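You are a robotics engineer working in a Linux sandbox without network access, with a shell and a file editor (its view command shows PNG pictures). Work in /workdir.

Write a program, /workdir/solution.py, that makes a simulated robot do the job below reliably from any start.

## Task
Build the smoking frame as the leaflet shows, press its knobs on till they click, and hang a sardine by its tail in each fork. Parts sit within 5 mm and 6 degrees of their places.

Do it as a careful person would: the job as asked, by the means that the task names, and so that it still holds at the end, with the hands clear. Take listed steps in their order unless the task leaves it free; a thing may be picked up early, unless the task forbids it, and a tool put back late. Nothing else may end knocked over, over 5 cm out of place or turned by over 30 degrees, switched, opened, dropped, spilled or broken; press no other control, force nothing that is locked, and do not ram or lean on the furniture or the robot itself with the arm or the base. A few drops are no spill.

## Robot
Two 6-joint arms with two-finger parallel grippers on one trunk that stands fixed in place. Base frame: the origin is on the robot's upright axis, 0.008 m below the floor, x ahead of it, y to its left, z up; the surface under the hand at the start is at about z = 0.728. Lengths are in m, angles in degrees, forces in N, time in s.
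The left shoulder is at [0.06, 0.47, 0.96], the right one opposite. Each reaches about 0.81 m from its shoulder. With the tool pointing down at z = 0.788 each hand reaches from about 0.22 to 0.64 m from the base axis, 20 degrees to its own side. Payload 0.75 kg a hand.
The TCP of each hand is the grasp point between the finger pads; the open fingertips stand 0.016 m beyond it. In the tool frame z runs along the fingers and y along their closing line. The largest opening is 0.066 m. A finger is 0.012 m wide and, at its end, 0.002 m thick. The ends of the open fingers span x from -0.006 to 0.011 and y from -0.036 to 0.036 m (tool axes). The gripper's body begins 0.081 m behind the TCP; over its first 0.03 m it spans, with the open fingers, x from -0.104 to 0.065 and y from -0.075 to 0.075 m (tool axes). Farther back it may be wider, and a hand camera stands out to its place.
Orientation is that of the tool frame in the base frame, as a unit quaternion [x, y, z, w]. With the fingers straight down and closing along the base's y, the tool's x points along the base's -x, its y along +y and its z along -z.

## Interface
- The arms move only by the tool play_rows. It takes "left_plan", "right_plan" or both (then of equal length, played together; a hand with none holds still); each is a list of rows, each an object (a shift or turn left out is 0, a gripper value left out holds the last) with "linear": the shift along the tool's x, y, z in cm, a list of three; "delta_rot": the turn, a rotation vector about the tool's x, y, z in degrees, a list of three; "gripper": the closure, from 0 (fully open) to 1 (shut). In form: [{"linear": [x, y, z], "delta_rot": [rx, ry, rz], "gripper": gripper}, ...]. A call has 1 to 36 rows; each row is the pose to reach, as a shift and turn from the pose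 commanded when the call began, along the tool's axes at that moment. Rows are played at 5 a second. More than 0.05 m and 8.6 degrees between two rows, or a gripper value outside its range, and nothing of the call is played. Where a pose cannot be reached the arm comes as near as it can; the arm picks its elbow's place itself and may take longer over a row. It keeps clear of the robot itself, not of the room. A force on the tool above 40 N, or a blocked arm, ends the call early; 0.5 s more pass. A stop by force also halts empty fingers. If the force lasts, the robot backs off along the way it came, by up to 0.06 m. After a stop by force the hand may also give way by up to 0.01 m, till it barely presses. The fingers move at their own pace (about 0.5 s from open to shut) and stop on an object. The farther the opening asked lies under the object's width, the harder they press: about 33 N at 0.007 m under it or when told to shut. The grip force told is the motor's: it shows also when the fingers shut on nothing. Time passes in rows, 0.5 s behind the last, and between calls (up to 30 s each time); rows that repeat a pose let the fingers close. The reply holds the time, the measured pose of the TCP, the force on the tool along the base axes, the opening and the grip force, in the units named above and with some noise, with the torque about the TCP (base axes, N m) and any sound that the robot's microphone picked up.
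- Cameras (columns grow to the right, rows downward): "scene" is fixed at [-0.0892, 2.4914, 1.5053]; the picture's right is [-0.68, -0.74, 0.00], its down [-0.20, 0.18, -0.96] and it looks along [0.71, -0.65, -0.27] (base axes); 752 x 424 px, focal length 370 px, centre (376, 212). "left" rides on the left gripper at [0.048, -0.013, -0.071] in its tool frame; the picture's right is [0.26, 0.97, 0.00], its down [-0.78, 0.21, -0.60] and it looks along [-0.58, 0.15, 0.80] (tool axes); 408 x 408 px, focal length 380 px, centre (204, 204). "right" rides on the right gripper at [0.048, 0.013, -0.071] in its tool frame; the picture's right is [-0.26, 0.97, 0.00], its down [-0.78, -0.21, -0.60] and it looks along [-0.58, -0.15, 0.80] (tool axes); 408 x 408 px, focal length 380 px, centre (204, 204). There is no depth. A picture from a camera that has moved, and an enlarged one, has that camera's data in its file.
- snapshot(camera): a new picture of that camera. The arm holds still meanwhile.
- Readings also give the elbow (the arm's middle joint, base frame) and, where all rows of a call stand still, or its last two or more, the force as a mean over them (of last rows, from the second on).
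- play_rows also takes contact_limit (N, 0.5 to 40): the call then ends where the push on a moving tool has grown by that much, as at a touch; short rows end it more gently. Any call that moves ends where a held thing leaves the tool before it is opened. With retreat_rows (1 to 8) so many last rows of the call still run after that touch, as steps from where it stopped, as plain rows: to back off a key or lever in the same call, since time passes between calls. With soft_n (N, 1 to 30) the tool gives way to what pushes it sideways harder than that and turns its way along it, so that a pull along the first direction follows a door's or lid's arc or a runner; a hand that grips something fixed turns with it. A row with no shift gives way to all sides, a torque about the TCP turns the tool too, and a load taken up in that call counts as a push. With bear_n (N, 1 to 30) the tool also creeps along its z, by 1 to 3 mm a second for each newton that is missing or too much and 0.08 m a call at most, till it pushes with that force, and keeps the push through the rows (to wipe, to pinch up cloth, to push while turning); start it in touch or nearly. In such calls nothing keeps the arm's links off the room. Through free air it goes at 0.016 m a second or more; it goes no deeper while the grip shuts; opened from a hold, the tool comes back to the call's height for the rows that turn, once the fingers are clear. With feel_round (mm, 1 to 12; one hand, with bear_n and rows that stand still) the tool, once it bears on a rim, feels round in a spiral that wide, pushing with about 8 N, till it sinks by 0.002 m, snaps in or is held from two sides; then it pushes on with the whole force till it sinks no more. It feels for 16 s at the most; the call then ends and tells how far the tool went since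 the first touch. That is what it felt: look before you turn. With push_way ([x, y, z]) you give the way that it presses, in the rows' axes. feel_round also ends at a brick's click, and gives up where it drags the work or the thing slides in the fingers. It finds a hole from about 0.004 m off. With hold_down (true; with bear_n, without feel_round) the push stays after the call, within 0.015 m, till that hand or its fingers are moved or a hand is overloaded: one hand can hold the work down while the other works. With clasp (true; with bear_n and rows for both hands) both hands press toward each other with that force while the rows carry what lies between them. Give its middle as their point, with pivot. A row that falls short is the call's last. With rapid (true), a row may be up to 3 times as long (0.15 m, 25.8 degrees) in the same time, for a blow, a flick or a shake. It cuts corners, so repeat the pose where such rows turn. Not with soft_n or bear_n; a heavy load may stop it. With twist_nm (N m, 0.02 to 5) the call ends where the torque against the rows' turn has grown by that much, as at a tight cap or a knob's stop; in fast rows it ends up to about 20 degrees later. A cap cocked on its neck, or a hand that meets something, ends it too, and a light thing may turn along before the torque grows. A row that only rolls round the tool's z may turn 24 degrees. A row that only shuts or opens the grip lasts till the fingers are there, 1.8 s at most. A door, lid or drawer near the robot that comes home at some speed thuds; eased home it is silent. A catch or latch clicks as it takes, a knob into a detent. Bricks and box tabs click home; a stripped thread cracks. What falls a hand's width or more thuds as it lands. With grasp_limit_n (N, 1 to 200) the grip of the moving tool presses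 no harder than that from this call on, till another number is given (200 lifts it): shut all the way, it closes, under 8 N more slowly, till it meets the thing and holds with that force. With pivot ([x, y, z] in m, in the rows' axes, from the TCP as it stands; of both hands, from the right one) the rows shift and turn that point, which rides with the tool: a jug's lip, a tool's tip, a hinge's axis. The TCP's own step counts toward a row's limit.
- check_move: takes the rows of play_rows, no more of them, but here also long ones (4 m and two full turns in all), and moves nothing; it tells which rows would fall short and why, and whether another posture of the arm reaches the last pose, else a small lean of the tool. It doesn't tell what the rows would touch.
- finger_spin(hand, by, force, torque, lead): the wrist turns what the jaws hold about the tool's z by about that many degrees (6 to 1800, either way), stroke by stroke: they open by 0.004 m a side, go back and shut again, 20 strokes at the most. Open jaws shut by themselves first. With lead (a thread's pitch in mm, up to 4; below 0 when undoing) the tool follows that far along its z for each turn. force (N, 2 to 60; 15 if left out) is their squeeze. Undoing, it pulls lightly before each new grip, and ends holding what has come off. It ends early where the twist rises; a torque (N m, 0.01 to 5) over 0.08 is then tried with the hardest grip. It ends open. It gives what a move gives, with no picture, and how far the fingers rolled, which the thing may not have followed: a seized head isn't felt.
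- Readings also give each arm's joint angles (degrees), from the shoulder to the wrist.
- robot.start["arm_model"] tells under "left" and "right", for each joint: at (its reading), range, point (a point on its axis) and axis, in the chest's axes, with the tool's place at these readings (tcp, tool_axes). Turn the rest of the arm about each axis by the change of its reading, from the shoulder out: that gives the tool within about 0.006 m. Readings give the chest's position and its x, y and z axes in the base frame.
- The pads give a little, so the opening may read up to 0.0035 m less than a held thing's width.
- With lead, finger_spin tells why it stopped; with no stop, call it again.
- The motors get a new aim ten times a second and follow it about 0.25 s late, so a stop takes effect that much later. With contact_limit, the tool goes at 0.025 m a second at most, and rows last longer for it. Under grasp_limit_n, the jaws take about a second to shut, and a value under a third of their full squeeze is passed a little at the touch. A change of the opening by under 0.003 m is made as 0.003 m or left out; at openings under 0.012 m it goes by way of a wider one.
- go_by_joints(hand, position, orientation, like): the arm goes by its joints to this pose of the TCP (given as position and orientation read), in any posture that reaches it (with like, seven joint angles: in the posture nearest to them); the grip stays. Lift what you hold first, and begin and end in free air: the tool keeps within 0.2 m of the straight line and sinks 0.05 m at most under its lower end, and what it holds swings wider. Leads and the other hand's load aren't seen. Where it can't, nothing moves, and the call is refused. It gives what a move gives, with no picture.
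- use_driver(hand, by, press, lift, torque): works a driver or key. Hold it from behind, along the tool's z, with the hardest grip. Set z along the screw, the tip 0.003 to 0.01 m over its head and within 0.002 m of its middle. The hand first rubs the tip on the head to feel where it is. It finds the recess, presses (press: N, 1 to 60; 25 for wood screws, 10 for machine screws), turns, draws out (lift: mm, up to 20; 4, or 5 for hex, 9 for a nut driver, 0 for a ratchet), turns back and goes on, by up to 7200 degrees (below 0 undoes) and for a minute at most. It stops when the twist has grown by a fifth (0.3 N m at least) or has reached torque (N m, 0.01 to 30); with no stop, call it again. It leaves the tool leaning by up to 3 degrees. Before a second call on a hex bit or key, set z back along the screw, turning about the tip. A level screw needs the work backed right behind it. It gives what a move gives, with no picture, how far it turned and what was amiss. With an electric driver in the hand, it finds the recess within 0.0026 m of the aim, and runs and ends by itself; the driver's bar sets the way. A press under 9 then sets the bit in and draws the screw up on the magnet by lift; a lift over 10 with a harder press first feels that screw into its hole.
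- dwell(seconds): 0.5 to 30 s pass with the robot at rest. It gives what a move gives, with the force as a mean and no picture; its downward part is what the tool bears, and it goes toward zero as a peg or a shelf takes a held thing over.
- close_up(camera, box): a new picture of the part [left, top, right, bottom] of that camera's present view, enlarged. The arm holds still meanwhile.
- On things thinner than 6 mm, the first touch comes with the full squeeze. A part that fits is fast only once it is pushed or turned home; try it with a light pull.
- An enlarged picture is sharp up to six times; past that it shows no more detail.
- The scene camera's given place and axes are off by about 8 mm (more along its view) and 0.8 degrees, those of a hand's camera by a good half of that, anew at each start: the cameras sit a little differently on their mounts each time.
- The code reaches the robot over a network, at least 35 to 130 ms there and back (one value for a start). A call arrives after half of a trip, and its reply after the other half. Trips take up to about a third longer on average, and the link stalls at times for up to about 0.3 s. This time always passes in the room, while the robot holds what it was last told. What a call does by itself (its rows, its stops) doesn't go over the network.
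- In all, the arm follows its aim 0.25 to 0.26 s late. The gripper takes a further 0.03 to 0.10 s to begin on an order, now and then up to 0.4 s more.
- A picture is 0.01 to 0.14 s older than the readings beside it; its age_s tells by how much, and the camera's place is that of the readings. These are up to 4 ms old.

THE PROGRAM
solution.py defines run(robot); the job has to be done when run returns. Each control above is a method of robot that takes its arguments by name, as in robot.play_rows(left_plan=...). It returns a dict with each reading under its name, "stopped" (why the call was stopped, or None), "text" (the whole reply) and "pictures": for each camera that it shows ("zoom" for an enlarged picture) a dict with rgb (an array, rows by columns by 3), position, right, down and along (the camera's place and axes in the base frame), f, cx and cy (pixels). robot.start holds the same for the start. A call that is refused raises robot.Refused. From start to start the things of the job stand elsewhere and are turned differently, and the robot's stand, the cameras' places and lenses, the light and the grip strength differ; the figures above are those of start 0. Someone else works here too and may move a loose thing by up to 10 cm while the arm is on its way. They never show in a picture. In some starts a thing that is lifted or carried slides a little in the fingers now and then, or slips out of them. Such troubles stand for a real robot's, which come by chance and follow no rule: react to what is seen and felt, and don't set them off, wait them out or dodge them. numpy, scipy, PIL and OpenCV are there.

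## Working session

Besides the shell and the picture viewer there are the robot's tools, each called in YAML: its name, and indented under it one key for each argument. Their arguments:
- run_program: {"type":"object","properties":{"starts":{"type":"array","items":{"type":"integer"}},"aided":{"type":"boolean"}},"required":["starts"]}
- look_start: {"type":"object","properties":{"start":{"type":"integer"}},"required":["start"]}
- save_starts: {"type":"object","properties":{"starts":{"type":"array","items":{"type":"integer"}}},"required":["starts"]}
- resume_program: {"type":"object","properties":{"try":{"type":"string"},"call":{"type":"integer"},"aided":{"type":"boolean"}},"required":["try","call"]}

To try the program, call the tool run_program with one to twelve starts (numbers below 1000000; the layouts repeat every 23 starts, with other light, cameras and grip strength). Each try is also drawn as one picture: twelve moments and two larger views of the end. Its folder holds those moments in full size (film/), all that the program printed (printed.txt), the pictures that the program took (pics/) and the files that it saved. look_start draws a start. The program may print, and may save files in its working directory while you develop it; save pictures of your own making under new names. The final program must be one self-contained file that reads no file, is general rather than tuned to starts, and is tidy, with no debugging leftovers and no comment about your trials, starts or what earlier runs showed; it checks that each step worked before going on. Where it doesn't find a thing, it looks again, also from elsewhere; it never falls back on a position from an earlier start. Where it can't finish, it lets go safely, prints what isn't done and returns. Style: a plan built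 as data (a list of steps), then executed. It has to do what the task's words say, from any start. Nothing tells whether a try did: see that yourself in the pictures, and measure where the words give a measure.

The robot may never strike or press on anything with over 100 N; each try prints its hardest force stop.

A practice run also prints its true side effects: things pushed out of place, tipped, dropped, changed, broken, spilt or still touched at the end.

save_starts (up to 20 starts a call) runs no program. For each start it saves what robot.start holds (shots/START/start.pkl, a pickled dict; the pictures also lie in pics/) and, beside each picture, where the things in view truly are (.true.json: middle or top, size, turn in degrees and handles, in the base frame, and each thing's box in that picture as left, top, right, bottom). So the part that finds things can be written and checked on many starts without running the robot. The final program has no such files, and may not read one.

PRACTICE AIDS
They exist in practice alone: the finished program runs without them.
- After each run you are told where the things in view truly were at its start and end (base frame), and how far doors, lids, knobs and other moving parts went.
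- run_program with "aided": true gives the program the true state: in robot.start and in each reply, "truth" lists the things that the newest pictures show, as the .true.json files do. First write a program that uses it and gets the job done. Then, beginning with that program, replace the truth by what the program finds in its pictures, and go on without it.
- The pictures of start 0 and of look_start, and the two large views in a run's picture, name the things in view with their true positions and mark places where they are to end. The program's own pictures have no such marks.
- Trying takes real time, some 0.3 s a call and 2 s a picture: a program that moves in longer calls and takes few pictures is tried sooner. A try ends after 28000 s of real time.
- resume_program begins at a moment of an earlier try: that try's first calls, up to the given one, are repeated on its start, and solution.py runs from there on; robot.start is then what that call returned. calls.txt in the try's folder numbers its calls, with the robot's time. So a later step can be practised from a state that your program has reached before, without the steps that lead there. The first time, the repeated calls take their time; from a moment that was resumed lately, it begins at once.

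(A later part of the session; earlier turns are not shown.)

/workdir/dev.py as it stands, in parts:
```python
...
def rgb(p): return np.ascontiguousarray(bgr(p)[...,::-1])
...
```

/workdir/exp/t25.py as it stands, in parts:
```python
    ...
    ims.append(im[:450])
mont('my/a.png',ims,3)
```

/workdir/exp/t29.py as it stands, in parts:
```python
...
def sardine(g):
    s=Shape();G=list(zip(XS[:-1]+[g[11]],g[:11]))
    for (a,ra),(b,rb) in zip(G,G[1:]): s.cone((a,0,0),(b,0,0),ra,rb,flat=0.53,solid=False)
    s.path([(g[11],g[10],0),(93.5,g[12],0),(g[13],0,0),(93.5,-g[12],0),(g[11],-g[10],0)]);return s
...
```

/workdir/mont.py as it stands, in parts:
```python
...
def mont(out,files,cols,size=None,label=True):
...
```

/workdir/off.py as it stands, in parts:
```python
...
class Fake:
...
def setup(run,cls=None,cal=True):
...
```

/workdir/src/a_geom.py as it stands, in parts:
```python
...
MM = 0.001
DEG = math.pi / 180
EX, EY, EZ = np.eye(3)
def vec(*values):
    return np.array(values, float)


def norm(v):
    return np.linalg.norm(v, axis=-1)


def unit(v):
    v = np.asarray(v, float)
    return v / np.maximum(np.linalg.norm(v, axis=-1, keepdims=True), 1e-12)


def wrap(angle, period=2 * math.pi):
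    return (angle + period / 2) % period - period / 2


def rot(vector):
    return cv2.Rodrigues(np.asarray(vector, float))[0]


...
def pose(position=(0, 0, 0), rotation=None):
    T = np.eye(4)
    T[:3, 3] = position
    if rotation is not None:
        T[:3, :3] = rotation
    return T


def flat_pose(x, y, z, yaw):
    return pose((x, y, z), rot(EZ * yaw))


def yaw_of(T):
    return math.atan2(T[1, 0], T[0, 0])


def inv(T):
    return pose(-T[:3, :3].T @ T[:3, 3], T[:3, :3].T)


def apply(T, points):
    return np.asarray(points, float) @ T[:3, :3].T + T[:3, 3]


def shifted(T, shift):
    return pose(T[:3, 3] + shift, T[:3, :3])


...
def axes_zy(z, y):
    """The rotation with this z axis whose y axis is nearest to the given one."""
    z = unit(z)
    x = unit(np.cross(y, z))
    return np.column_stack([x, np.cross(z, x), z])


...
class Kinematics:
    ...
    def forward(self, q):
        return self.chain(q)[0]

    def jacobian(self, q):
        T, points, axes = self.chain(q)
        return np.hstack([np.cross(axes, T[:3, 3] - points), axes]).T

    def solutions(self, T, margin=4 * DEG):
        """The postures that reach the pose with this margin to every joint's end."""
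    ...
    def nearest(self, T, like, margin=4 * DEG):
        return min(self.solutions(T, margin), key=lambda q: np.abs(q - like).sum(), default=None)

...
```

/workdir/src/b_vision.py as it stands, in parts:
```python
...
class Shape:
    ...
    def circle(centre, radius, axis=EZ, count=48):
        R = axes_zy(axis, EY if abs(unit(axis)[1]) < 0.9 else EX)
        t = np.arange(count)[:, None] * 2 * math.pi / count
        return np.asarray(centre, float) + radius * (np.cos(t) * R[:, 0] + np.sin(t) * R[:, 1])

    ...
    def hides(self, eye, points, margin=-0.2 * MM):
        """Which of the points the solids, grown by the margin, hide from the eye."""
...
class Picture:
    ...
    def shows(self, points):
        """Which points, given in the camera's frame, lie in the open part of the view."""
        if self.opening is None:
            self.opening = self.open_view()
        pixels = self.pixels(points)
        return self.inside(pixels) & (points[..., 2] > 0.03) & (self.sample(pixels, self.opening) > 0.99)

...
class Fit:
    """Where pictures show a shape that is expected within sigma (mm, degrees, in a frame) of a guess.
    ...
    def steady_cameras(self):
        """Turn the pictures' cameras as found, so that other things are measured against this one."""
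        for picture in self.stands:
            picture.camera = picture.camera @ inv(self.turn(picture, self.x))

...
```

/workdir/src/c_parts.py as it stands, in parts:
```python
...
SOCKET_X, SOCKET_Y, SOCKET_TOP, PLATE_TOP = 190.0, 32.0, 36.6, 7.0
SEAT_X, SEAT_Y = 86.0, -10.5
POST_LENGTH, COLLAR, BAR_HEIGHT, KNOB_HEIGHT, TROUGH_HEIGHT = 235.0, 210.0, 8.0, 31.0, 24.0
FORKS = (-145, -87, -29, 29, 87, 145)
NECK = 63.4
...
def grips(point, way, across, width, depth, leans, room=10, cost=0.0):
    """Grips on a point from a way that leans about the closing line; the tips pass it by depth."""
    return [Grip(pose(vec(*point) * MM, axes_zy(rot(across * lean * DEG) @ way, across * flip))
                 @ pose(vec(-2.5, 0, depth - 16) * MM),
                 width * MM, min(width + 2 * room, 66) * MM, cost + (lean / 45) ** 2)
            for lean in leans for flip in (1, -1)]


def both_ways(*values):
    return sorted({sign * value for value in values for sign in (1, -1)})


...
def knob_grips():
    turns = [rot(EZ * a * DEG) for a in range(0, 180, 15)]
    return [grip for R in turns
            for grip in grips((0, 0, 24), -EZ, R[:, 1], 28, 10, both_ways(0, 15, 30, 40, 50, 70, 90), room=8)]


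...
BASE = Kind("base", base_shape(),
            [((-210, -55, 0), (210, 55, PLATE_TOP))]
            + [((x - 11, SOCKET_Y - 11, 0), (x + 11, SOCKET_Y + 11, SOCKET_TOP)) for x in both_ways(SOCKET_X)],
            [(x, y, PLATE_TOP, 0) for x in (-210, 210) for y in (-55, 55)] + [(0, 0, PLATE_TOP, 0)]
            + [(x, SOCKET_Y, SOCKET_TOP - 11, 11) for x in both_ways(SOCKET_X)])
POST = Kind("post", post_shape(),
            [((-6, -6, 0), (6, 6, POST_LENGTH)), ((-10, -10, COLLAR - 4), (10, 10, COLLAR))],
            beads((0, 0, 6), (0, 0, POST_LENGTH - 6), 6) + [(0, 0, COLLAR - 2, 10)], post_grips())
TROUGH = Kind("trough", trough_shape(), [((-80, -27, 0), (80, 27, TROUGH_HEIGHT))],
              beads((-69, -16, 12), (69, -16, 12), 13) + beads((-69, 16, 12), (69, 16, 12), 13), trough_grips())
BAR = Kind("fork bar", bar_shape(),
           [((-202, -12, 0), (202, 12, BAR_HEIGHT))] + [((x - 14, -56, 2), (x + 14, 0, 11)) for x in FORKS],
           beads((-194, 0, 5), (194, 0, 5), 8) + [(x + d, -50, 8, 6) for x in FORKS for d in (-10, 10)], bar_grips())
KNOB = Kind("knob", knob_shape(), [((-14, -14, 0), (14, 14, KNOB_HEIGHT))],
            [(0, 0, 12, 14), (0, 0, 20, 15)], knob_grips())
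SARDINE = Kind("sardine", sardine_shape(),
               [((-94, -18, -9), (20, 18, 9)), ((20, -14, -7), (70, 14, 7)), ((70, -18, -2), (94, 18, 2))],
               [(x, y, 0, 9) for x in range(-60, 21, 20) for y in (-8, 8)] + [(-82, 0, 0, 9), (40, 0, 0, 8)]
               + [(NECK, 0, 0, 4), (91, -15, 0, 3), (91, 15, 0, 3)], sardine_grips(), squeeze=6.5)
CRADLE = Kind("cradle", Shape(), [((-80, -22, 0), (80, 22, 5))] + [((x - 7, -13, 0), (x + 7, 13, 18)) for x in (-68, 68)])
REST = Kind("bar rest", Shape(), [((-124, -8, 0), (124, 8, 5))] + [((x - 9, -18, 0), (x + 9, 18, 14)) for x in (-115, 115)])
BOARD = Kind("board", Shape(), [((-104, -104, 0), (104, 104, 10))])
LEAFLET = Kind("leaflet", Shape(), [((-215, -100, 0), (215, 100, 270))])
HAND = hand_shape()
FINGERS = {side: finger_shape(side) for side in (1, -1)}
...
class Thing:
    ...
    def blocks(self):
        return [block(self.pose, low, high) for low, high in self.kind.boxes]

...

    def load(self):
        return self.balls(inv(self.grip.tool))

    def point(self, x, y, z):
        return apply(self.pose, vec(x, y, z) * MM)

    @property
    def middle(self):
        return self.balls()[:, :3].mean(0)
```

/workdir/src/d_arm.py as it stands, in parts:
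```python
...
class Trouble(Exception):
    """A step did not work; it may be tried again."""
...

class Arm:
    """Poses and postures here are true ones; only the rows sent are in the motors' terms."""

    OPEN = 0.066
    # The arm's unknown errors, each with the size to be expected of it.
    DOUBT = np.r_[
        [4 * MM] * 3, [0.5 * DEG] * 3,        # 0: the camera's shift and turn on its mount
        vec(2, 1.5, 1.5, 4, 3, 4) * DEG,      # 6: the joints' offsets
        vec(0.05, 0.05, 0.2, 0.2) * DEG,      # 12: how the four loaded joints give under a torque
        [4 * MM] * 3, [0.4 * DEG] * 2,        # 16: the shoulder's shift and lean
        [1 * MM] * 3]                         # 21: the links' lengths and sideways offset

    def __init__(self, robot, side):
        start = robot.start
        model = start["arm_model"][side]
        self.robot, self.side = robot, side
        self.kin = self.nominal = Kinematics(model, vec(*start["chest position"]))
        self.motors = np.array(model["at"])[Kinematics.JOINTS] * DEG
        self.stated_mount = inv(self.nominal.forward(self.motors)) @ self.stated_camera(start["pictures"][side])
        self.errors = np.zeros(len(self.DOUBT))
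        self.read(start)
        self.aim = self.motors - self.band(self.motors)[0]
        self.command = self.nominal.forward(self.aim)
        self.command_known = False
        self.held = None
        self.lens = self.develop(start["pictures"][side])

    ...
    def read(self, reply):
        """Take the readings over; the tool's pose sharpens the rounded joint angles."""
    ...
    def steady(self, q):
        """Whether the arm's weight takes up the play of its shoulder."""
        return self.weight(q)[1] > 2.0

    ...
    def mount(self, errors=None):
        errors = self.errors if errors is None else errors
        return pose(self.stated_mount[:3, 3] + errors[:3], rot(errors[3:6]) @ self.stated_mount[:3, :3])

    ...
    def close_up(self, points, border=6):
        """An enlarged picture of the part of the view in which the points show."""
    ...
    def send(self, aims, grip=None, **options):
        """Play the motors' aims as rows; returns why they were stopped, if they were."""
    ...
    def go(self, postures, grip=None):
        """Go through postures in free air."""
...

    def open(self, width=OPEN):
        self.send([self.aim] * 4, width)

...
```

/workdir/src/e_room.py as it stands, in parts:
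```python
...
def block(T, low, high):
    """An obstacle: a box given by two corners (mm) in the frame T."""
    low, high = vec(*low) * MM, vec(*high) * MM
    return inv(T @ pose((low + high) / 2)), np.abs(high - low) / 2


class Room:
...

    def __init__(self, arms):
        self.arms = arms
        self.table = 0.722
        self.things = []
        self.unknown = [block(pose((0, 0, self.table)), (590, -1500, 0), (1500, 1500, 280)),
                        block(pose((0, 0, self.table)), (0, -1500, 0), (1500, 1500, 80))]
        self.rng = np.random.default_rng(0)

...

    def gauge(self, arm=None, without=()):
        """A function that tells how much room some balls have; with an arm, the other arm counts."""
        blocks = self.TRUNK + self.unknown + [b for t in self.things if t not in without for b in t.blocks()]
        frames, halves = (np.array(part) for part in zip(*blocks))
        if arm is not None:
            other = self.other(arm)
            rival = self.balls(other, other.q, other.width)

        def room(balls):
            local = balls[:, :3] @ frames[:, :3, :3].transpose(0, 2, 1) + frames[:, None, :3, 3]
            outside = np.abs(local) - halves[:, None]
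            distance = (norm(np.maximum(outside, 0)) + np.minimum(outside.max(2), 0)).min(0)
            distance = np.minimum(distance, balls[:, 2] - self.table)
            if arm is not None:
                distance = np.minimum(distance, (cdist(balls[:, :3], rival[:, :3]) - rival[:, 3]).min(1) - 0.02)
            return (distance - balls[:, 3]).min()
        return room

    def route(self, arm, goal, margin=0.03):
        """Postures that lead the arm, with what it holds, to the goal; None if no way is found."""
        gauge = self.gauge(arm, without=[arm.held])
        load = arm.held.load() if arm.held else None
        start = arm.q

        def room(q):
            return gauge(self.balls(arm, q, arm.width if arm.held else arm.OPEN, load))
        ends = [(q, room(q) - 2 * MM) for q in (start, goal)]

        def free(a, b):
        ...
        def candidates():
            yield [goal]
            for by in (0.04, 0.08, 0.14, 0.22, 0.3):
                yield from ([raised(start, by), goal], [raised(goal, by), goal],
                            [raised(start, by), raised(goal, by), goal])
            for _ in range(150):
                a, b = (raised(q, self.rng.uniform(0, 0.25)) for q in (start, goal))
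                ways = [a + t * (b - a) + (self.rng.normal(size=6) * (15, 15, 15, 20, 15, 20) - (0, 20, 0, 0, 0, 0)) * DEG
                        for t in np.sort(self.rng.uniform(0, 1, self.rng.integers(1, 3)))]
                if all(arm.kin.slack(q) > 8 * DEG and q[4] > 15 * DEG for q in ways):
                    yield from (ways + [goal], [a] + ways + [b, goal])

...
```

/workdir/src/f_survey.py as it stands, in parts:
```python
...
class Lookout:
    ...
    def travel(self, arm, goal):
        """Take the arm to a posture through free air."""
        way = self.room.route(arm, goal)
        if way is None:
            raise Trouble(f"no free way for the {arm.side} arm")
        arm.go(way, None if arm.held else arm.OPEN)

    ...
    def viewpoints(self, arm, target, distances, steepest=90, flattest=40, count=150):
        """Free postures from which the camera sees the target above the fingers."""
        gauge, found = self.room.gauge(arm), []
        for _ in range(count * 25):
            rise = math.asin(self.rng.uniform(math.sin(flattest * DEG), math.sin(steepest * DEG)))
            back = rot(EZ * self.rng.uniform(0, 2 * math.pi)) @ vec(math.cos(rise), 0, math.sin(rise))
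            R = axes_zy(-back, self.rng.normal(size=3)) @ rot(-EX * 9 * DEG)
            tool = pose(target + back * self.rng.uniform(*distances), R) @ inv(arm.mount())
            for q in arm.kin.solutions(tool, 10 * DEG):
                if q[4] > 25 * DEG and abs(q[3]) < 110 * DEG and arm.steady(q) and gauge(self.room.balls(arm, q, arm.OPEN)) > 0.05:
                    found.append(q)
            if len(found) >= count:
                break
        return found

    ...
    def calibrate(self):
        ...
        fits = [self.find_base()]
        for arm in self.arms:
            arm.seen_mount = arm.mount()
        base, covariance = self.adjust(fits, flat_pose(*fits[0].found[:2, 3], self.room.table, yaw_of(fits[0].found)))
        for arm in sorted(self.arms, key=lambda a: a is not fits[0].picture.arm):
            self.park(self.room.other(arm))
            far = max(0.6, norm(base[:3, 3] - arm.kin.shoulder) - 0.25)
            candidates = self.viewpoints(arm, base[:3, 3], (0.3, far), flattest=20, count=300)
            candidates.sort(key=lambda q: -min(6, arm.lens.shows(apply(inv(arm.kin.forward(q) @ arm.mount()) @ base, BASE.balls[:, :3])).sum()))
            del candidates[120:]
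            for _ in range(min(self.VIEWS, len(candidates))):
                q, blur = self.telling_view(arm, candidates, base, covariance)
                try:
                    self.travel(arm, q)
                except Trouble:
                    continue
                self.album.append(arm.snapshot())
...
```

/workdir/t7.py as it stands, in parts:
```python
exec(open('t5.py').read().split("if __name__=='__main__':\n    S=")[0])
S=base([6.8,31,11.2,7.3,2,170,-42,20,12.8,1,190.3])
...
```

```bash
cd /workdir && python3 - <<'EOF'
def sub(f,a,b,n=1):
    s=open(f).read(); assert a in s,(f,a); open(f,'w').write(s.replace(a,b,n))
f='src/e_room.py'
sub(f,'''    def gauge(self, arm=None, without=()):
        """A function that tells how much room some balls have; with an arm, the other arm counts."""''','''    def gauge(self, arm=None, without=(), floor=0.0):
        """A function that tells how much room some balls have; with an arm, the other arm counts."""''')
sub(f,'balls[:, 2] - self.table)','balls[:, 2] - self.table - floor)')
sub(f,'''            rival = self.balls(other, other.q, other.width)''','''            rival = np.vstack([self.balls(other, q, other.width) for q in [other.q] + other.bound_for])''')
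sub(f,'gauge = self.gauge(arm, without=[arm.held])','gauge = self.gauge(arm, [arm.held], self.CLUTTER)')
sub(f,'and q[4] > 15 * DEG','and abs(q[4]) > 15 * DEG')
sub(f,'''
    def __init__(self, arms):''','''    CLUTTER = 0.03

    def __init__(self, arms):''')
sub('src/d_arm.py','''        self.held = None
''','''        self.held, self.bound_for = None, []
''')
sub('src/d_arm.py','''    def open(self, width=OPEN):''','''    def bear(self, force, rest):
        """From the aim at rest, lean on what the tool touches with this force, and ease off again."""
        strain = self.kin.jacobian(self.q)[:3].T @ force / self.STIFFNESS
        return self.send([rest + share * strain for share in (0.2, 0.4, 0.6, 0.75, 0.9, 1, 1, 1, 0.6, 0.3, 0, 0)])

    def open(self, width=OPEN):''')
sub('src/d_arm.py','''    OPEN = 0.066
''','''    OPEN = 0.066
    STIFFNESS = vec(43, 265, 227, 78, 37, 10)   # of each joint, N m a radian
''')
sub('src/c_parts.py','''    def load(self):
        return self.balls(inv(self.grip.tool))
''','''    def load(self):
        return self.balls(inv(self.grip.tool))

    def around(self, x, y, z, radius):
        """Points that span a ball about one of the thing's points, in millimetres."""
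        return self.point(x, y, z) + np.vstack([np.eye(3), -np.eye(3)]) * radius * MM

    def extent(self, margin=15):
        """Points that span the whole thing."""
        corners = np.array(self.kind.boxes, float).reshape(-1, 3)
        return apply(self.pose, np.array(list(itertools.product(*zip(corners.min(0) - margin, corners.max(0) + margin)))) * MM)
''')
sub('src/f_survey.py','gauge, found = self.room.gauge(arm), []','gauge, found = self.room.gauge(arm, floor=Room.CLUTTER), []')
sub('src/f_survey.py','if q[4] > 25 * DEG and abs(q[3])','if abs(q[4]) > 22 * DEG and abs(q[3])')
sub('src/f_survey.py','''            candidates.sort(key''','''            candidates = [q for q in candidates if q[4] > 0] + [q for q in candidates if q[4] < 0]
            self.rng.shuffle(candidates)
            candidates.sort(key''')
sub('src/f_survey.py','''            candidates = [q for q in candidates if q[4] > 0] + [q for q in candidates if q[4] < 0]
            self.rng.shuffle(candidates)
''','')
EOF
cat > src/g_eyes.py <<'EOF'


class Eyes(Lookout):
    """Close looks at things that are known roughly."""

    def screens(self, arm, without=()):
        """The shapes, with their poses, that may hide something from this arm's camera."""
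        other = self.room.other(arm)
        fingers = [(FINGERS[side], other.tool @ pose((0, side * other.width / 2, 0))) for side in FINGERS]
        things = [(t.kind.shape, t.pose) for t in self.room.things if t not in without and t.kind.shape.solids]
        return [(HAND, other.tool)] + fingers + things

    def stands(self, arm, subjects, spots, rises, count):
        """One or two postures from which the camera sees the spots, and from ways well apart."""
        middles = np.array([spot.mean(0) for spot in spots])
        probes = np.vstack([m + unit(spot - m) * 8 * MM for m, spot in zip(middles, spots)])
        target, other = middles.mean(0), self.room.other(arm)
        far = max(0.55, norm(target - arm.kin.shoulder) - 0.3)
        postures = [arm.q] * int(arm.steady(arm.q)) + self.viewpoints(arm, target, (0.2, far), max(rises), min(rises), 120)
        links = self.room.balls(other, other.q, other.width)[len(Room.GRIPPER):]
        screens, merits, ways = self.screens(arm, subjects), [], []
        for q in postures:
            camera = arm.kin.forward(q) @ arm.mount()
            eye = camera[:3, 3]
            hidden = np.any([shape.hides(apply(inv(T), eye), apply(inv(T), probes), 2 * MM) for shape, T in screens], 0)
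            ray = np.linspace(eye, target, 20)
            hidden |= (cdist(ray, links[:, :3]) < links[:, 3] + 0.01).any()
            framed = arm.lens.shows(apply(inv(camera), np.vstack(spots))).mean()
            hidden |= ~arm.lens.shows(apply(inv(camera), probes))
            ways.append(unit(eye - target))
            astray = not min(rises) - 5 <= math.asin(ways[-1][2]) / DEG <= max(rises) + 5
            merits.append(2 * framed - 6 * hidden.mean() - 2 * norm(eye - target) - astray)
        if not postures:
            raise Trouble(f"the {arm.side} arm has nowhere to look from")
        merits, postures, ways = np.array(merits), np.array(postures), np.array(ways)
        first = merits - 0.25 * np.abs(postures - arm.q).max(1)
        if count == 1:
            return [postures[first.argmax()]]
        apart = np.sqrt(np.clip(1 - (ways @ ways.T) ** 2, 0, 0.75))
        pairs = first[:, None] + merits + 4 * apart - 0.25 * cdist(postures, postures, "chebyshev")
        return list(postures[list(np.unravel_index(pairs.argmax(), pairs.shape))])

    def photograph(self, arm, subjects, spots, rises, count=2):
        """A close picture of each spot from each of so many stands."""
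        for attempt in range(3):
            pictures = []
            try:
                for q in self.stands(arm, subjects, spots, rises, count):
                    if np.abs(q - arm.q).max() > DEG:
                        self.travel(arm, q)
                    pictures += [arm.close_up(spot) for spot in spots]
                return pictures
            except Trouble:
                if attempt == 2:
                    raise

    def measure(self, thing, pictures, frame, sigma, anchor=False):
        """Update a thing's pose from pictures; against an anchor the things measured later are sharp."""
        wobble = Fit.WOBBLE * (0.1 if getattr(pictures[0], "anchored", False) else 1)
        fit = Fit(thing.kind.shape, pictures, thing.pose, frame, sigma, self.screens(pictures[0].arm, [thing]), wobble)
        if fit.score < 0.35:
            raise Lost(thing)
        thing.pose = fit.pose
        if anchor:
            fit.steady_cameras()
            for picture in pictures:
                picture.anchored = True
        return fit
EOF
cat > src/h_steps.py <<'EOF'


# ---------------------------------------------------------------------------
# The steps of the job: where each thing goes, by which ways, and what is looked at
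# ---------------------------------------------------------------------------

Way = collections.namedtuple("Way", "path cost")
SPINS = [pose(rotation=rot(EZ * a * DEG)) for a in range(0, 360, 20)]


def offset(x=0, y=0, z=0):
    return pose(vec(x, y, z) * MM)


class Step:
    """One thing brought to its place, x millimetres along the frame.

    A way's path holds the thing's poses, measured from its place: it is looked at in the first,
    aimed finely in the last but one, and let go in the last.
    """

    kind = None
    tip = (0, 0, 0)               # the thing's point that has to meet its place
    slack = (0.5, 0.5, 1.5)       # how finely that point is aimed, mm
    twist_slack = (0.7, 0.7, 5)   # and the thing's turn, degrees
    rises = (10, 45)              # how steeply the other hand looks down on it, degrees
    ways = []

    def __init__(self, frame, x=0):
        self.frame, self.x, self.thing = frame, x, None

    def __str__(self):
        return f"the {self.kind.name} at {self.x:+.0f} mm along the frame"

    def sight_place(self, eyes, pictures):
        """Measure the things that make up the place."""
        base = self.frame.base
        eyes.measure(base, pictures, pose(self.place()[:3, 3]), (3, 3, 1, 0, 0, 0.4), anchor=True)

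    def finish(self, arm):
        """What has to be done at the place before letting go."""

    def miss(self, thing):
        """How far the thing is from its place: mm along the place's axes, and degrees."""
        T = inv(self.place()) @ thing.pose
        return T[:3, 3] / MM, math.acos(min(1.0, T[2, 2])) / DEG


class StandPost(Step):
    kind = POST
    ways = [Way([offset(z=z) @ spin for z in (46, 33, 3)], 0) for spin in SPINS]

    def mates(self):
        return [self.frame.base]

    def place(self):
        return self.frame.base.pose @ offset(self.x, SOCKET_Y, PLATE_TOP)

    def spots(self, post):
        return [self.frame.base.around(self.x, SOCKET_Y, SOCKET_TOP, 55), post.around(0, 0, COLLAR, 50)]


class LayTrough(Step):
    kind = TROUGH
    slack, twist_slack, rises = (0.8, 0.8, 1.5), (1.5, 1.0, 0.6), (30, 70)
    ways = [Way([offset(y=25 * np.sign(tilt), z=z) @ pose(rotation=rot(-EX * tilt * DEG)) @ offset(y=-25 * np.sign(tilt)) @ spin
                 for z in (32, 9, 1.5)], abs(tilt) / 6) for spin in SPINS[::9] for tilt in both_ways(0, 6, 12, 18, 24)]

    def mates(self):
        return [self.frame.base] + self.frame.parts(TROUGH)

    def place(self):
        return self.frame.base.pose @ offset(self.x, SEAT_Y, PLATE_TOP)

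    def spots(self, trough):
        return [trough.around(x, 0, 12, 70) for x in (-60, 60)]

    def miss(self, trough):
        shift, tilt = super().miss(trough)
        return shift, max(tilt, abs(wrap(yaw_of(inv(self.place()) @ trough.pose), math.pi)) / DEG)


class LayBar(Step):
    kind = BAR
    twist_slack, rises = (0.8, 0.3, 0.2), (20, 60)
    ways = [Way([offset(z=z) for z in (40, 29, 3)], 0)]

    def mates(self):
        return self.frame.parts(POST)

    def place(self):
        a, b = (self.frame.part(POST, x) for x in both_ways(SOCKET_X))
        a, b = (post.point(0, 0, POST_LENGTH) - EZ * (POST_LENGTH - COLLAR) * MM for post in (a, b))
        return flat_pose(*(a + b) / 2, math.atan2(*(b - a)[1::-1]))

    def spots(self, bar):
        return [post.around(0, 0, POST_LENGTH, 50) for post in self.mates()]

    def sight_place(self, eyes, pictures):
        for k, post in enumerate(self.mates()):
            eyes.measure(post, pictures, post.pose, (0.7, 0.7, 1.5, 0.8, 0.8, 0), anchor=k == 0)


class PressKnob(Step):
    kind = KNOB
    rises = (0, 30)
    ways = [Way([offset(z=z) @ spin for z in (30, 20, 8)], 0) for spin in SPINS]

    def mates(self):
        return [self.frame.part(POST, self.x), self.frame.part(BAR)]

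    def place(self):
        return self.frame.part(POST, self.x).pose @ offset(z=COLLAR + BAR_HEIGHT)

    def spots(self, knob):
        return [self.frame.part(POST, self.x).around(0, 0, POST_LENGTH, 55)]

    def sight_place(self, eyes, pictures):
        post = self.frame.part(POST, self.x)
        eyes.measure(post, pictures, post.pose, (1.2, 1.2, 1.2, 0.3, 0.3, 0), anchor=True)

    def finish(self, arm):
        rest = arm.aim
        for force in (14, 24, 32, 38):
            arm.bear(-EZ * force, rest)
            if "click" in arm.heard:
                return
        raise Trouble("the knob did not click")


class HangSardine(Step):
    kind = SARDINE
    tip = (NECK, 0, 0)
    slack, twist_slack, rises = (1, 2, 1.5), (3, 3, 4), (0, 45)
    UPRIGHT = [spin @ pose(rotation=rot(-EY * math.pi / 2)) @ offset(-NECK) for spin in SPINS[::9]]
    FROM_FRONT = [(-45, 4, 0), (-30, 4, 0), (0, 2.5, 0)]
    THROUGH_FRAME = [(70, -45, 32), (20, -45, 32), (-25, -45, 32), (-36, -25, 20), (-36, 4, 0), (-30, 4, 0), (0, 2.5, 0)]
    ways = [Way([offset(y=y, z=z) @ pose(rotation=rot(EX * pitch * DEG)) @ upright for y, z, pitch in path], cost)
            for upright, (path, cost) in itertools.product(UPRIGHT, ((FROM_FRONT, 0), (THROUGH_FRAME, 5)))]

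    def mates(self):
        return [self.frame.part(BAR)]

    def place(self):
        return self.frame.part(BAR).pose @ offset(self.x, -30, 3.5)

    def spots(self, sardine):
        return [self.frame.part(BAR).around(self.x, -45, 0, 65), sardine.around(-30, 0, 0, 85)]

    def sight_place(self, eyes, pictures):
        eyes.measure(self.frame.part(BAR), pictures, self.place(), (2, 2, 1.5, 0.5, 0.2, 0.3), anchor=True)

    def miss(self, sardine):
        return apply(inv(self.place()), sardine.point(*self.tip)) / MM * (1, 0.35, 0.7), 0


PLAN = ([(StandPost, x) for x in both_ways(SOCKET_X)]
        + [(LayTrough, x) for x in both_ways(SEAT_X)]
        + [(LayBar, 0)]
        + [(PressKnob, x) for x in both_ways(SOCKET_X)]
        + [(HangSardine, x) for x in sorted(FORKS, key=abs)])


class Frame:
    """The smoking frame, as far as it is built."""

    def __init__(self, base):
        self.base = base
        self.steps = [step(self, x) for step, x in PLAN]

    def parts(self, kind):
        return [step.thing for step in self.steps if step.kind is kind and step.thing]

    def part(self, kind, x=0):
        return next(step.thing for step in self.steps if step.kind is kind and step.x == x)
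EOF
cat > src/i_plan.py <<'EOF'


# ---------------------------------------------------------------------------
# Choosing the arm, the grip and the way for a step
# ---------------------------------------------------------------------------

Option = collections.namedtuple("Option", "cost postures way")
Choice = collections.namedtuple("Choice", "cost arm thing grip pick put")
BACK_OFF = offset(z=-60)


class Planner:
    def __init__(self, room):
        self.room = room

    @staticmethod
    def strain(arm, q):
        """How ill a posture suits fine work."""
        return ((20 * DEG / q[4]) ** 6 + (25 * DEG / (q[2] - arm.kin.crank)) ** 3
                + (8 * DEG / arm.kin.slack(q)) ** 2 + 2 * (not arm.steady(q)))

    def rate(self, arm, tools, opening, gauge, way=None):
        """The best postures that take the tool through these poses, or None."""
        options = []
        for q in arm.kin.solutions(tools[0]):
            run = [q]
            for T in tools[1:]:
                q = arm.kin.nearest(T, q)
                if q is None or np.abs(q - run[-1]).max() > 50 * DEG or q[4] * run[0][4] < 0:
                    break
                run.append(q)
            else:
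                options.append(Option(max(self.strain(arm, q) for q in run) + 0.1 * (q[3] ** 2 + q[5] ** 2), run, way))
        best = min(options, key=lambda option: option.cost, default=None)
        if best is None or best.cost > 15:
            return None
        balls = np.vstack([self.room.balls(arm, q, opening) for q in best.postures])
        for swelling, cost in ((1.9, 0), (1.5, 1), (1.2, 3)):
            if gauge(balls * (1, 1, 1, swelling)) > 0:
                return best._replace(cost=best.cost + cost)
        return None

    def picks(self, arm, thing):
        """For each grip with which the arm can take the thing up, how."""
        gauge, found = self.room.gauge(without=[thing]), {}
        for k, grip in enumerate(thing.kind.grips):
            tool = thing.pose @ grip.tool
            if tool[2, 2] < -0.45:
                tools = [tool @ BACK_OFF, tool, shifted(tool, 0.025 * EZ), shifted(tool @ BACK_OFF, 0.025 * EZ)]
                option = self.rate(arm, tools, grip.opening, gauge)
                if option:
                    found[k] = option._replace(cost=option.cost + grip.cost + 6 * tool[2, 1] ** 2)
        return found

    def putting(self, arm, step):
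        """A function that tells how the arm can put a thing in its place with a grip, if it can."""
        place, gauge, known = step.place(), self.room.gauge(without=[arm.held]), {}

        def best(grip, ways=step.ways):
            options = []
            for way in ways:
                tools = [place @ T @ grip.tool for T in way.path]
                key = (tools[0].round(4) + 0.0).tobytes()
                if key not in known:
                    known[key] = self.rate(arm, tools + [tools[-1] @ BACK_OFF], grip.opening, gauge)
                if known[key]:
                    options.append(known[key]._replace(cost=known[key].cost + way.cost, way=way))
            return min(options, key=lambda option: option.cost, default=None)
        return best

    def table(self, steps, things):
        """For each step and each thing, the best choice or None."""
        choices = [[[] for _ in things] for _ in steps]
        for arm in self.room.arms:
            picks = [self.picks(arm, thing) for thing in things]
            for step, row in zip(steps, choices):
                putting = self.putting(arm, step)
                puts = {k: putting(step.kind.grips[k]) for k in set().union(*picks)}
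                for thing, options, cell in zip(things, picks, row):
                    cell += [Choice(pick.cost + puts[k].cost, arm, thing, step.kind.grips[k], pick, puts[k])
                             for k, pick in options.items() if puts[k]]
        return [[min(cell, key=lambda choice: choice.cost, default=None) for cell in row] for row in choices]

    def choose(self, steps, things):
        """The thing for the first of these steps, so that the others suit the rest, and the choice for it."""
        table = self.table(steps[:len(things)], things)
        _, order = optimize.linear_sum_assignment([[choice.cost if choice else 100 for choice in row] for row in table])
        return things[order[0]], table[0][order[0]]
EOF
python3 - <<'EOF'
s=open('/workdir/src/d_arm.py').read()
s=s.replace('''class Arm:
''','''class Lost(Trouble):
    """A thing is not where it was expected."""

    def __init__(self, thing):
        super().__init__(f"the {thing.kind.name} is not to be seen where it was expected")
        self.thing = thing


class Arm:
''',1)
open('/workdir/src/d_arm.py','w').write(s)
s=open('/workdir/src/c_parts.py').read()
s=s.replace("turns = [rot(EZ * a * DEG) for a in range(0, 180, 15)]","turns = [rot(EZ * a * DEG) for a in range(0, 180, 20)]")
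open('/workdir/src/c_parts.py','w').write(s)
EOF
cat > exp/truthlib.py <<'EOF'

NAMES={'frame base':BASE,'frame post':POST,'drip trough':TROUGH,'fork bar':BAR,'lock knob':KNOB,'brined sardine':SARDINE,'bar rest':REST,'post cradle':CRADLE,'brining board':BOARD,'leaflet':LEAFLET}
def truth_thing(t,shift=0):
    k=NAMES.get(t['name'])
    if k is None: return None
    Y=flat_pose(*(vec(*t['centre'])+shift),t['yaw']*DEG)
    if k is POST: T=Y@pose(rotation=rot(-EX*t['tilt']*DEG))@pose((0,0,-.1175))
    elif k is BAR: T=Y@pose((0,.022,-.006))
    elif k is SARDINE: T=Y
    else: T=Y@pose((0,0,-t['size'][2]/2))
    return Thing(k,T)
EOF
cat > exp/t30.py <<'EOF'
import sys; sys.path.insert(0,'/workdir')
from off import *
exec(open('exp/truthlib.py').read())
S=pickle.load(open('my/starts.pkl','rb'))
def base_of(s): return next((truth_thing(t).pose for t in S[s] if t['name']=='frame base'),None)
# merge things over starts of a layout
LAY={}
for s in sorted(S):
    B=base_of(s)
    if B is None: continue
    l=LAY.setdefault(s%23,[])
    for t in S[s]:
        th=truth_thing(t)
        if th is None: continue
        T=inv(B)@th.pose
        if not any(k==th.kind.name and norm(T[:3,3]-U[:3,3])<0.025 for k,U in l): l.append((th.kind.name,T))
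for k in sorted(LAY): print(k,dict(collections.Counter(n for n,_ in LAY[k])))
pickle.dump((LAY,{s:base_of(s) for s in S}),open('my/lay.pkl','wb'))
EOF
python3 exp/t30.py
```

```text
0 {'base': 1, 'post': 2, 'trough': 2, 'fork bar': 1, 'sardine': 6, 'knob': 2, 'cradle': 2, 'bar rest': 1, 'board': 1}
1 {'base': 1, 'post': 2, 'trough': 2, 'fork bar': 1, 'sardine': 6, 'knob': 2, 'cradle': 2, 'bar rest': 1}
2 {'base': 1, 'post': 2, 'trough': 2, 'fork bar': 1, 'sardine': 6, 'knob': 2, 'cradle': 2, 'board': 2, 'bar rest': 1}
3 {'base': 1, 'post': 2, 'trough': 2, 'fork bar': 1, 'sardine': 6, 'knob': 2, 'bar rest': 1, 'cradle': 2, 'board': 1}
4 {'base': 1, 'post': 2, 'trough': 2, 'fork bar': 1, 'sardine': 6, 'knob': 2, 'bar rest': 1, 'board': 1, 'cradle': 2}
5 {'base': 1, 'post': 2, 'trough': 2, 'fork bar': 1, 'sardine': 6, 'knob': 2, 'cradle': 2, 'board': 2, 'bar rest': 1}
6 {'base': 1, 'post': 2, 'trough': 2, 'fork bar': 1, 'sardine': 6, 'knob': 2, 'bar rest': 1, 'cradle': 2}
7 {'base': 1, 'post': 2, 'trough': 2, 'fork bar': 1, 'sardine': 6, 'knob': 2, 'board': 2, 'cradle': 2, 'leaflet': 1}
8 {'base': 1, 'post': 2, 'trough': 2, 'fork bar': 1, 'sardine': 6, 'knob': 2, 'bar rest': 1, 'cradle': 2}
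9 {'base': 1, 'post': 2, 'trough': 2, 'fork bar': 1, 'sardine': 6, 'knob': 2, 'cradle': 2, 'bar rest': 1}
10 {'base': 1, 'post': 2, 'trough': 2, 'fork bar': 1, 'sardine': 6, 'knob': 2, 'cradle': 1, 'bar rest': 1}
11 {'base': 1, 'trough': 2, 'sardine': 6, 'knob': 2, 'board': 2, 'leaflet': 1, 'post': 2, 'fork bar': 1, 'cradle': 1, 'bar rest': 1}
12 {'base': 1, 'post': 2, 'trough': 2, 'fork bar': 1, 'sardine': 6, 'knob': 2, 'board': 1, 'bar rest': 1, 'cradle': 1}
13 {'base': 1, 'post': 2, 'trough': 2, 'fork bar': 1, 'sardine': 6, 'knob': 2, 'cradle': 1, 'board': 1, 'bar rest': 1}
14 {'base': 1, 'post': 2, 'trough': 2, 'fork bar': 1, 'sardine': 6, 'knob': 2, 'bar rest': 1, 'cradle': 2, 'board': 2}
15 {'base': 1, 'post': 2, 'trough': 2, 'fork bar': 1, 'sardine': 6, 'knob': 2, 'board': 1, 'cradle': 2, 'bar rest': 1}
16 {'base': 1, 'post': 2, 'trough': 2, 'fork bar': 1, 'sardine': 6, 'knob': 2, 'bar rest': 1, 'cradle': 2}
17 {'base': 1, 'post': 2, 'trough': 2, 'fork bar': 1, 'sardine': 6, 'knob': 2, 'cradle': 2, 'bar rest': 1}
18 {'base': 1, 'post': 2, 'trough': 2, 'fork bar': 1, 'sardine': 6, 'knob': 2, 'cradle': 1, 'board': 2, 'bar rest': 1}
19 {'base': 1, 'post': 2, 'trough': 2, 'fork bar': 1, 'sardine': 6, 'knob': 2, 'cradle': 2, 'board': 2, 'leaflet': 1}
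20 {'base': 1, 'post': 2, 'trough': 2, 'fork bar': 1, 'sardine': 6, 'knob': 2, 'bar rest': 1, 'cradle': 1, 'board': 1}
21 {'base': 1, 'post': 2, 'trough': 2, 'fork bar': 1, 'sardine': 6, 'knob': 2, 'bar rest': 1, 'cradle': 2, 'board': 1}
22 {'base': 1, 'post': 2, 'trough': 2, 'fork bar': 1, 'sardine': 6, 'knob': 2, 'bar rest': 1, 'cradle': 2, 'board': 2, 'leaflet': 1}
```

```bash
cd /workdir && cat > exp/t31.py <<'EOF'
import os; os.environ['OMP_NUM_THREADS']='1';os.environ['OPENBLAS_NUM_THREADS']='1'
import sys; sys.path.insert(0,'/workdir')
from off import *
exec(open('exp/truthlib.py').read())
LAY,BS=pickle.load(open('my/lay.pkl','rb'));KN={k.name:k for k in NAMES.values()}
log,pics=load('016')
def world(s):
    L=Lookout(Fake(log,pics));B=BS[s];R=L.room;R.table=B[2,3];R.unknown=[]
    R.things=[Thing(KN[n],B@T) for n,T in LAY[s%23] if n!='leaflet']
    return L,Frame(next(t for t in R.things if t.kind is BASE)),Planner(R)
def one(s):
    L,F,P=world(s);R=L.room;out=[];t0=time.time()
    for st in F.steps:
        steps=[x for x in F.steps if x.kind is st.kind and not x.thing];things=[t for t in R.things if t.kind is st.kind and not t.fitted]
        th,c=P.choose(steps,things)
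        if c: out.append(f'{c.arm.side[0]}{c.cost:<2.0f}')
        else:
            pk=any(P.picks(a,th) for a in R.arms);pt=any(f(g) for f in[P.putting(a,st) for a in R.arms] for g in st.kind.grips)
            out.append('REL' if pk and pt else 'PUT' if pk else 'PIK' if pt else 'NON')
        st.thing=th;th.fitted=True;th.pose=st.place()@(st.UPRIGHT[0] if st.kind is SARDINE else np.eye(4))
    return f'{s:3d} L{s%23:<2d} {BS[s][0,3]:.2f} {BS[s][1,3]:+.2f} {yaw_of(BS[s])/DEG:4.0f} '+' '.join(out)+f' {time.time()-t0:.0f}s'
if __name__=='__main__':
    import multiprocessing as mp
    ss=[int(a) for a in sys.argv[1:]] or sorted([s for s in BS if BS[s] is not None],key=lambda s:(s%23,s))
    with mp.Pool(2) as p:
        for r in p.imap(one,ss): print(r,flush=True)
EOF
timeout 570 python3 exp/t31.py 7 8 1 2 18 22
```

```text
  7 L7  0.48 -0.09  -83 PIK r1  r2  r0  r2  l1  r1  PUT PUT PUT PUT PUT PUT 25s
  8 L8  0.57 -0.06  -88 l1  r1  l5  r3  REL l1  r1  PUT PUT NON PUT PUT PUT 15s
  1 L1  0.54 +0.07  -90 l1  r1  l1  r4  l4  l1  r1  PUT PUT PUT PUT PUT PUT 18s
  2 L2  0.55 +0.12   97 r1  l1  l4  l2  l1  r1  l0  PUT PUT PUT PUT PUT NON 21s
 18 L18 0.62 +0.29 -179 PUT l1  l2  l0  l2  PUT l0  PUT PUT NON PUT PUT NON 20s
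 22 L22 0.68 -0.18  -19 r1  PUT r3  REL PUT r1  PUT PUT NON PUT PUT PUT PUT 13s
```

```bash
cd /workdir && cat > exp/t32.py <<'EOF'
exec(open('/workdir/exp/t31.py').read().split("if __name__")[0])
def why(P,arm,tools,opening,without):
    R=P.room
    runs=[]
    for q in arm.kin.solutions(tools[0]):
        run=[q]
        for T in tools[1:]:
            q=arm.kin.nearest(T,q)
            if q is None or np.abs(q-run[-1]).max()>50*DEG or q[4]*run[0][4]<0: break
            run.append(q)
        else: runs.append((max(P.strain(arm,q) for q in run),run))
    if not runs: return 'reach',0
    c,run=min(runs,key=lambda r:r[0])
    if c>15: return 'strain',0
    worst=(9,)
    for n,q in enumerate(run):
        b=R.balls(arm,q,opening)*(1,1,1,1.2)
        for name,bl in [('trunk',x) for x in R.TRUNK]+[(t.kind.name,x) for t in R.things if t not in without for x in t.blocks()]+[('table',block(pose((0,0,R.table)),(-2000,-2000,-100),(2000,2000,0)))]:
            o=np.abs(apply(bl[0],b[:,:3]))-bl[1];d=norm(np.maximum(o,0))+np.minimum(o.max(1),0)-b[:,3];k=d.argmin()
            if d[k]<worst[0]: worst=(d[k],name,n,tuple((R.GRIPPER[k,:4]*1000).round().astype(int).tolist()) if k<len(R.GRIPPER) else 'link')
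    return ('ok' if worst[0]>0 else str(worst[1:])),worst[0]*1000
s=int(sys.argv[1]);K=int(sys.argv[2])
L,F,P=world(s);R=L.room
for n,st in enumerate(F.steps):
    steps=[x for x in F.steps if x.kind is st.kind and not x.thing];things=[t for t in R.things if t.kind is st.kind and not t.fitted]
    if n==K:
        th,c=P.choose(steps,things);print(th.pose[:3,3],yaw_of(th.pose)/DEG)
        for a in R.arms:
            for what,T,wo in(('pick',[(g,[t@BACK_OFF,t,shifted(t,.025*EZ),shifted(t@BACK_OFF,.025*EZ)]) for g in st.kind.grips for t in[th.pose@g.tool] if t[2,2]<-.45],[th]),
                ('put',[(g,ts+[ts[-1]@BACK_OFF]) for g in (st.kind.grips if len(st.kind.grips)<200 else st.kind.grips[:42]) for w in st.ways for ts in[[st.place()@T@g.tool for T in w.path]]],[])):
                C={}
                for g,ts in T:
                    k,d=why(P,a,ts,g.opening,wo);C.setdefault(k,[]).append(d)
                print(a.side,what,{k:(len(v),round(max(v),1)) for k,v in C.items()})
        break
    th=min(things,key=lambda t:norm(t.middle-st.place()[:3,3]))
    st.thing=th;th.fitted=True;th.pose=st.place()@(st.UPRIGHT[0] if st.kind is SARDINE else np.eye(4))
EOF
python3 exp/t32.py 7 7; python3 exp/t32.py 7 0;python3 exp/t32.py 8 4
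```

```text
[0.408 0.281 0.731] 101.0
left pick {"('fork bar', 0, 'link')": (4, np.float64(-29.9)), "('knob', 0, 'link')": (4, np.float64(-10.7)), 'ok': (44, np.float64(4.2)), "('knob', 3, 'link')": (2, np.float64(-18.8))}
left put {'reach': (346, 0), "('fork bar', 2, (0, 0, -140, 38))": (16, np.float64(-31.4)), 'strain': (8, 0), "('fork bar', 1, (0, 0, -140, 38))": (4, np.float64(-30.0)), "('fork bar', 5, (0, 0, -140, 38))": (2, np.float64(-39.1)), "('fork bar', 6, (0, 0, -140, 38))": (6, np.float64(-33.7)), "('post', 3, (12, -29, -100, 20))": (10, np.float64(-24.7)), "('post', 3, (12, 29, -100, 20))": (4, np.float64(-24.7)), "('post', 3, (-15, 29, -100, 20))": (6, np.float64(-26.1)), "('post', 2, (0, 0, -140, 38))": (10, np.float64(-21.2)), "('fork bar', 2, (-84, -8, -105, 22))": (2, np.float64(-28.3)), "('knob', 2, (0, 0, -195, 42))": (4, np.float64(-33.9)), "('fork bar', 2, (-50, 0, -135, 25))": (2, np.float64(-34.3)), "('fork bar', 2, (-15, -29, -100, 20))": (2, np.float64(-27.5)), "('fork bar', 2, (12, 29, -100, 20))": (2, np.float64(-22.5)), "('fork bar', 0, (0, 0, -195, 42))": (2, np.float64(-40.9)), "('post', 1, (0, 0, -140, 38))": (2, np.float64(-32.9)), "('post', 3, (-15, -29, -100, 20))": (2, np.float64(-26.1)), "('fork bar', 2, (-84, 8, -105, 22))": (1, np.float64(-27.6)), "('fork bar', 1, (-84, 8, -105, 22))": (1, np.float64(-27.6))}
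right pick {'reach': (54, 0)}
right put {"('fork bar', 2, (0, 0, -140, 38))": (14, np.float64(-31.4)), "('fork bar', 0, 'link')": (12, np.float64(-45.5)), 'reach': (332, 0), "('fork bar', 0, (0, 0, -195, 42))": (4, np.float64(-35.5)), "('fork bar', 1, (0, 0, -140, 38))": (2, np.float64(-39.1)), "('fork bar', 1, 'link')": (2, np.float64(-44.6)), "('fork bar', 1, (0, 0, -195, 42))": (8, np.float64(-25.9)), "('post', 2, 'link')": (26, np.float64(-25.5)), "('fork bar', 2, (-84, -8, -105, 22))": (2, np.float64(-28.3)), "('trough', 3, (-84, -8, -130, 22))": (2, np.float64(-37.8)), "('fork bar', 2, (0, 0, -195, 42))": (8, np.float64(-44.4)), "('fork bar', 6, (0, 0, -195, 42))": (6, np.float64(-44.4)), "('fork bar', 2, 'link')": (2, np.float64(-31.2)), "('fork bar', 2, (-50, 0, -135, 25))": (2, np.float64(-34.3)), "('trough', 2, (-84, -8, -105, 22))": (2, np.float64(-38.0)), "('fork bar', 2, (-15, 29, -100, 20))": (2, np.float64(-27.5)), "('fork bar', 2, (12, -29, -100, 20))": (2, np.float64(-22.5)), "('post', 0, 'link')": (2, np.float64(-44.9)), "('fork bar', 1, (-84, -8, -105, 22))": (2, np.float64(-27.6))}
[0.233 0.159 0.729] 4.0
left pick {'reach': (26, 0), "('trunk', 1, (0, 0, -140, 38))": (33, np.float64(-49.5)), "('trunk', 1, (12, -29, -100, 20))": (9, np.float64(-48.0)), "('trunk', 1, (12, 29, -100, 20))": (8, np.float64(-48.6)), "('trunk', 1, (-15, -29, -100, 20))": (4, np.float64(-49.0)), "('trunk', 1, (-15, 29, -100, 20))": (4, np.float64(-49.0)), "('trunk', 2, (12, -58, -100, 20))": (2, np.float64(-49.0)), "('trunk', 2, (-15, 58, -100, 20))": (3, np.float64(-52.4)), "('trunk', 2, (12, 58, -100, 20))": (1, np.float64(-50.9)), "('trunk', 1, (-15, -58, -100, 20))": (20, np.float64(-12.8)), "('trunk', 1, (12, 58, -100, 20))": (18, np.float64(-12.0)), "('trunk', 1, (12, -58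, -100, 20))": (18, np.float64(-9.2)), "('trunk', 1, (-15, 58, -100, 20))": (20, np.float64(-9.5)), 'strain': (2, 0), "('cradle', 1, (7, 1, 15, 1))": (9, np.float64(-3.5)), "('cradle', 1, (-1, -1, 15, 1))": (12, np.float64(-2.8)), "('cradle', 1, (-1, 1, 15, 1))": (11, np.float64(-2.8)), "('cradle', 1, (7, -1, 15, 1))": (9, np.float64(-3.5)), "('fork bar', 1, (-84, 8, -105, 22))": (2, np.float64(-11.5)), "('cradle', 1, (7, 5, 2, 4))": (5, np.float64(-5.2)), "('cradle', 1, (-6, -8, -9, 6))": (3, np.float64(-7.2)), "('cradle', 1, (-3, -5, 2, 4))": (2, np.float64(-5.6)), "('knob', 1, (-19, 18, -58, 12))": (4, np.float64(-4.5)), "('cradle', 1, (-2, -2, 10, 2))": (3, np.float64(-4.4)), "('knob', 1, (18, -18, -58, 12))": (3, np.float64(-7.7)), "('knob', 1, (-15, 58, -100, 20))": (3, np.float64(-12.6)), "('knob', 1, (12, -58, -100, 20))": (3, np.float64(-11.5)), "('knob', 1, (12, 58, -100, 20))": (2, np.float64(-13.5)), "('knob', 1, (-15, -58, -100, 20))": (2, np.float64(-11.1)), "('cradle', 1, (-6, 8, -9, 6))": (1, np.float64(-7.1)), "('knob', 1, (-19, -18, -58, 12))": (3, np.float64(-7.2)), "('cradle', 1, (7, 2, 10, 2))": (1, np.float64(-4.4)), "('cradle', 1, (-2, 2, 10, 2))": (1, np.float64(-5.0)), "('knob', 1, (0, 18, -58, 12))": (1, np.float64(-8.6)), "('knob', 1, (0, -18, -58, 12))": (1, np.float64(-8.5)), "('knob', 1, (18, 18, -58, 12))": (1, np.float64(-8.9)), "('cradle', 1, (-3, 5, 2, 4))": (1, np.float64(-5.6)), "('cradle', 1, (7, -5, 2, 4))": (1, np.float64(-6.2))}
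left put {'reach': (547, 0), 'ok': (164, np.float64(109.9)), "('sardine', 3, (-84, -8, -105, 22))": (3, np.float64(-11.4)), "('sardine', 2, (-84, -8, -105, 22))": (5, np.float64(-8.2)), "('sardine', 2, (-84, -8, -130, 22))": (1, np.float64(-11.4)), "('trough', 2, (-84, 8, -130, 22))": (2, np.float64(-6.2)), "('trunk', 3, 'link')": (6, np.float64(-5.0)), "('trough', 2, (-84, -8, -130, 22))": (3, np.float64(-6.4)), "('sardine', 3, (-50, 0, -135, 25))": (2, np.float64(-31.8)), "('table', 3, (-84, -8, -130, 22))": (4, np.float64(-31.2)), "('sardine', 3, 'link')": (2, np.float64(-11.7)), "('knob', 3, 'link')": (1, np.float64(-17.4)), "('post', 3, 'link')": (2, np.float64(-8.5)), 'strain': (4, 0), "('sardine', 3, (-84, -8, -130, 22))": (2, np.float64(-34.7)), "('trough', 3, (-84, 8, -105, 22))": (1, np.float64(-19.5)), "('trough', 3, (-84, -8, -130, 22))": (2, np.float64(-29.7)), "('trough', 2, (-84, 8, -105, 22))": (1, np.float64(-4.2)), "('trough', 2, (-84, -8, -105, 22))": (2, np.float64(-4.2)), "('sardine', 3, (0, 0, -195, 42))": (1, np.float64(-36.6)), "('trough', 3, (54, -13, -80, 15))": (1, np.float64(-28.9))}
right pick {'reach': (252, 0)}
right put {'reach': (686, 0), 'ok': (65, np.float64(109.9)), 'strain': (3, 0), "('trough', 3, (-84, -8, -105, 22))": (1, np.float64(-6.4)), "('trough', 2, (-84, -8, -105, 22))": (1, np.float64(-3.4))}
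[ 0.346 -0.044  0.737] -92.0
left pick {'ok': (17, np.float64(11.0)), 'reach': (19, 0), "('trunk', 1, (-84, 8, -130, 22))": (2, np.float64(-23.5)), "('trunk', 0, (-84, -8, -105, 22))": (2, np.float64(-44.6)), "('trunk', 0, (54, -13, -80, 15))": (2, np.float64(-9.0))}
left put {'reach': (42, 0)}
right pick {'reach': (10, 0), 'ok': (26, np.float64(11.4)), "('trunk', 1, (-84, 8, -130, 22))": (2, np.float64(-23.5)), "('trunk', 0, (-84, -8, -105, 22))": (2, np.float64(-44.6)), "('trunk', 0, (54, -13, -80, 15))": (2, np.float64(-9.0))}
right put {'reach': (40, 0), 'ok': (2, np.float64(120.2))}
```

```bash
cd /workdir && python3 - <<'EOF'
def sub(f,a,b,n=1):
    s=open(f).read(); assert a in s,(f,a); open(f,'w').write(s.replace(a,b,n))
sub('src/h_steps.py','UPRIGHT = [spin @ pose(rotation=rot(-EY * math.pi / 2)) @ offset(-NECK) for spin in SPINS[::9]]','UPRIGHT = [spin @ pose(rotation=axes_zy(EY, EX)) @ offset(-NECK) for spin in SPINS[::9]]')
EOF
cat > exp/t33.py <<'EOF'
exec(open('/workdir/exp/t31.py').read().split("if __name__")[0])
ims=[]
for l in map(int,sys.argv[1:]):
    ss=[s for s in sorted(BS) if s%23==l and BS[s] is not None];B=BS[ss[0]];im=np.full((380,560,3),255,np.uint8);sc=330
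    px=lambda p:(int(280-(p[1]-B[1,3]*.7)*sc),int(370-p[0]*sc))
    for n,T in sorted(LAY[l],key=lambda x:x[0]!='board'):
        for lo,hi in KN[n].boxes:
            c=apply(B@T,np.array(list(itertools.product(*zip(lo,hi))))*MM);h=cv2.convexHull(np.array([px(p) for p in c]))
            cv2.polylines(im,[h],True,{'base':(0,0,255),'sardine':(255,0,0),'board':(0,160,0)}.get(n,(0,0,0)),1)
    for s in ss:
        M=B@inv(BS[s])
        for y in(.47,-.47): p=px(apply(M,(0.06,y,0)));cv2.circle(im,p,3,(200,0,200),-1);cv2.putText(im,str(s),p,0,.4,(200,0,200))
    cv2.putText(im,f'L{l}',(5,15),0,.6,(0,0,0));cv2.rectangle(im,(0,0),(559,379),(0,0,0));ims.append(im)
mont('my/a.png',ims,2)
EOF
python3 exp/t33.py 18 22 11 21 && python3 -c "
import sys; sys.path.insert(0,'.')
from off import *
L,log,P=setup('016');N={e['n']:e['kw'] for e in log if e['name']=='note' and 'kind' in e['kw']}
ps=[p for p in P if p.n in N and N[p.n]['kind'] in('frame post',)][:6]+[p for p in P if p.n in N and N[p.n]['kind'] in('fork bar',)][3:9:3]
mont('my/b.png',[(255*(p.rgb[...,::-1]/255)**.6).astype(np.uint8) for p in ps],4,340)"
```

```text
(no output)
```

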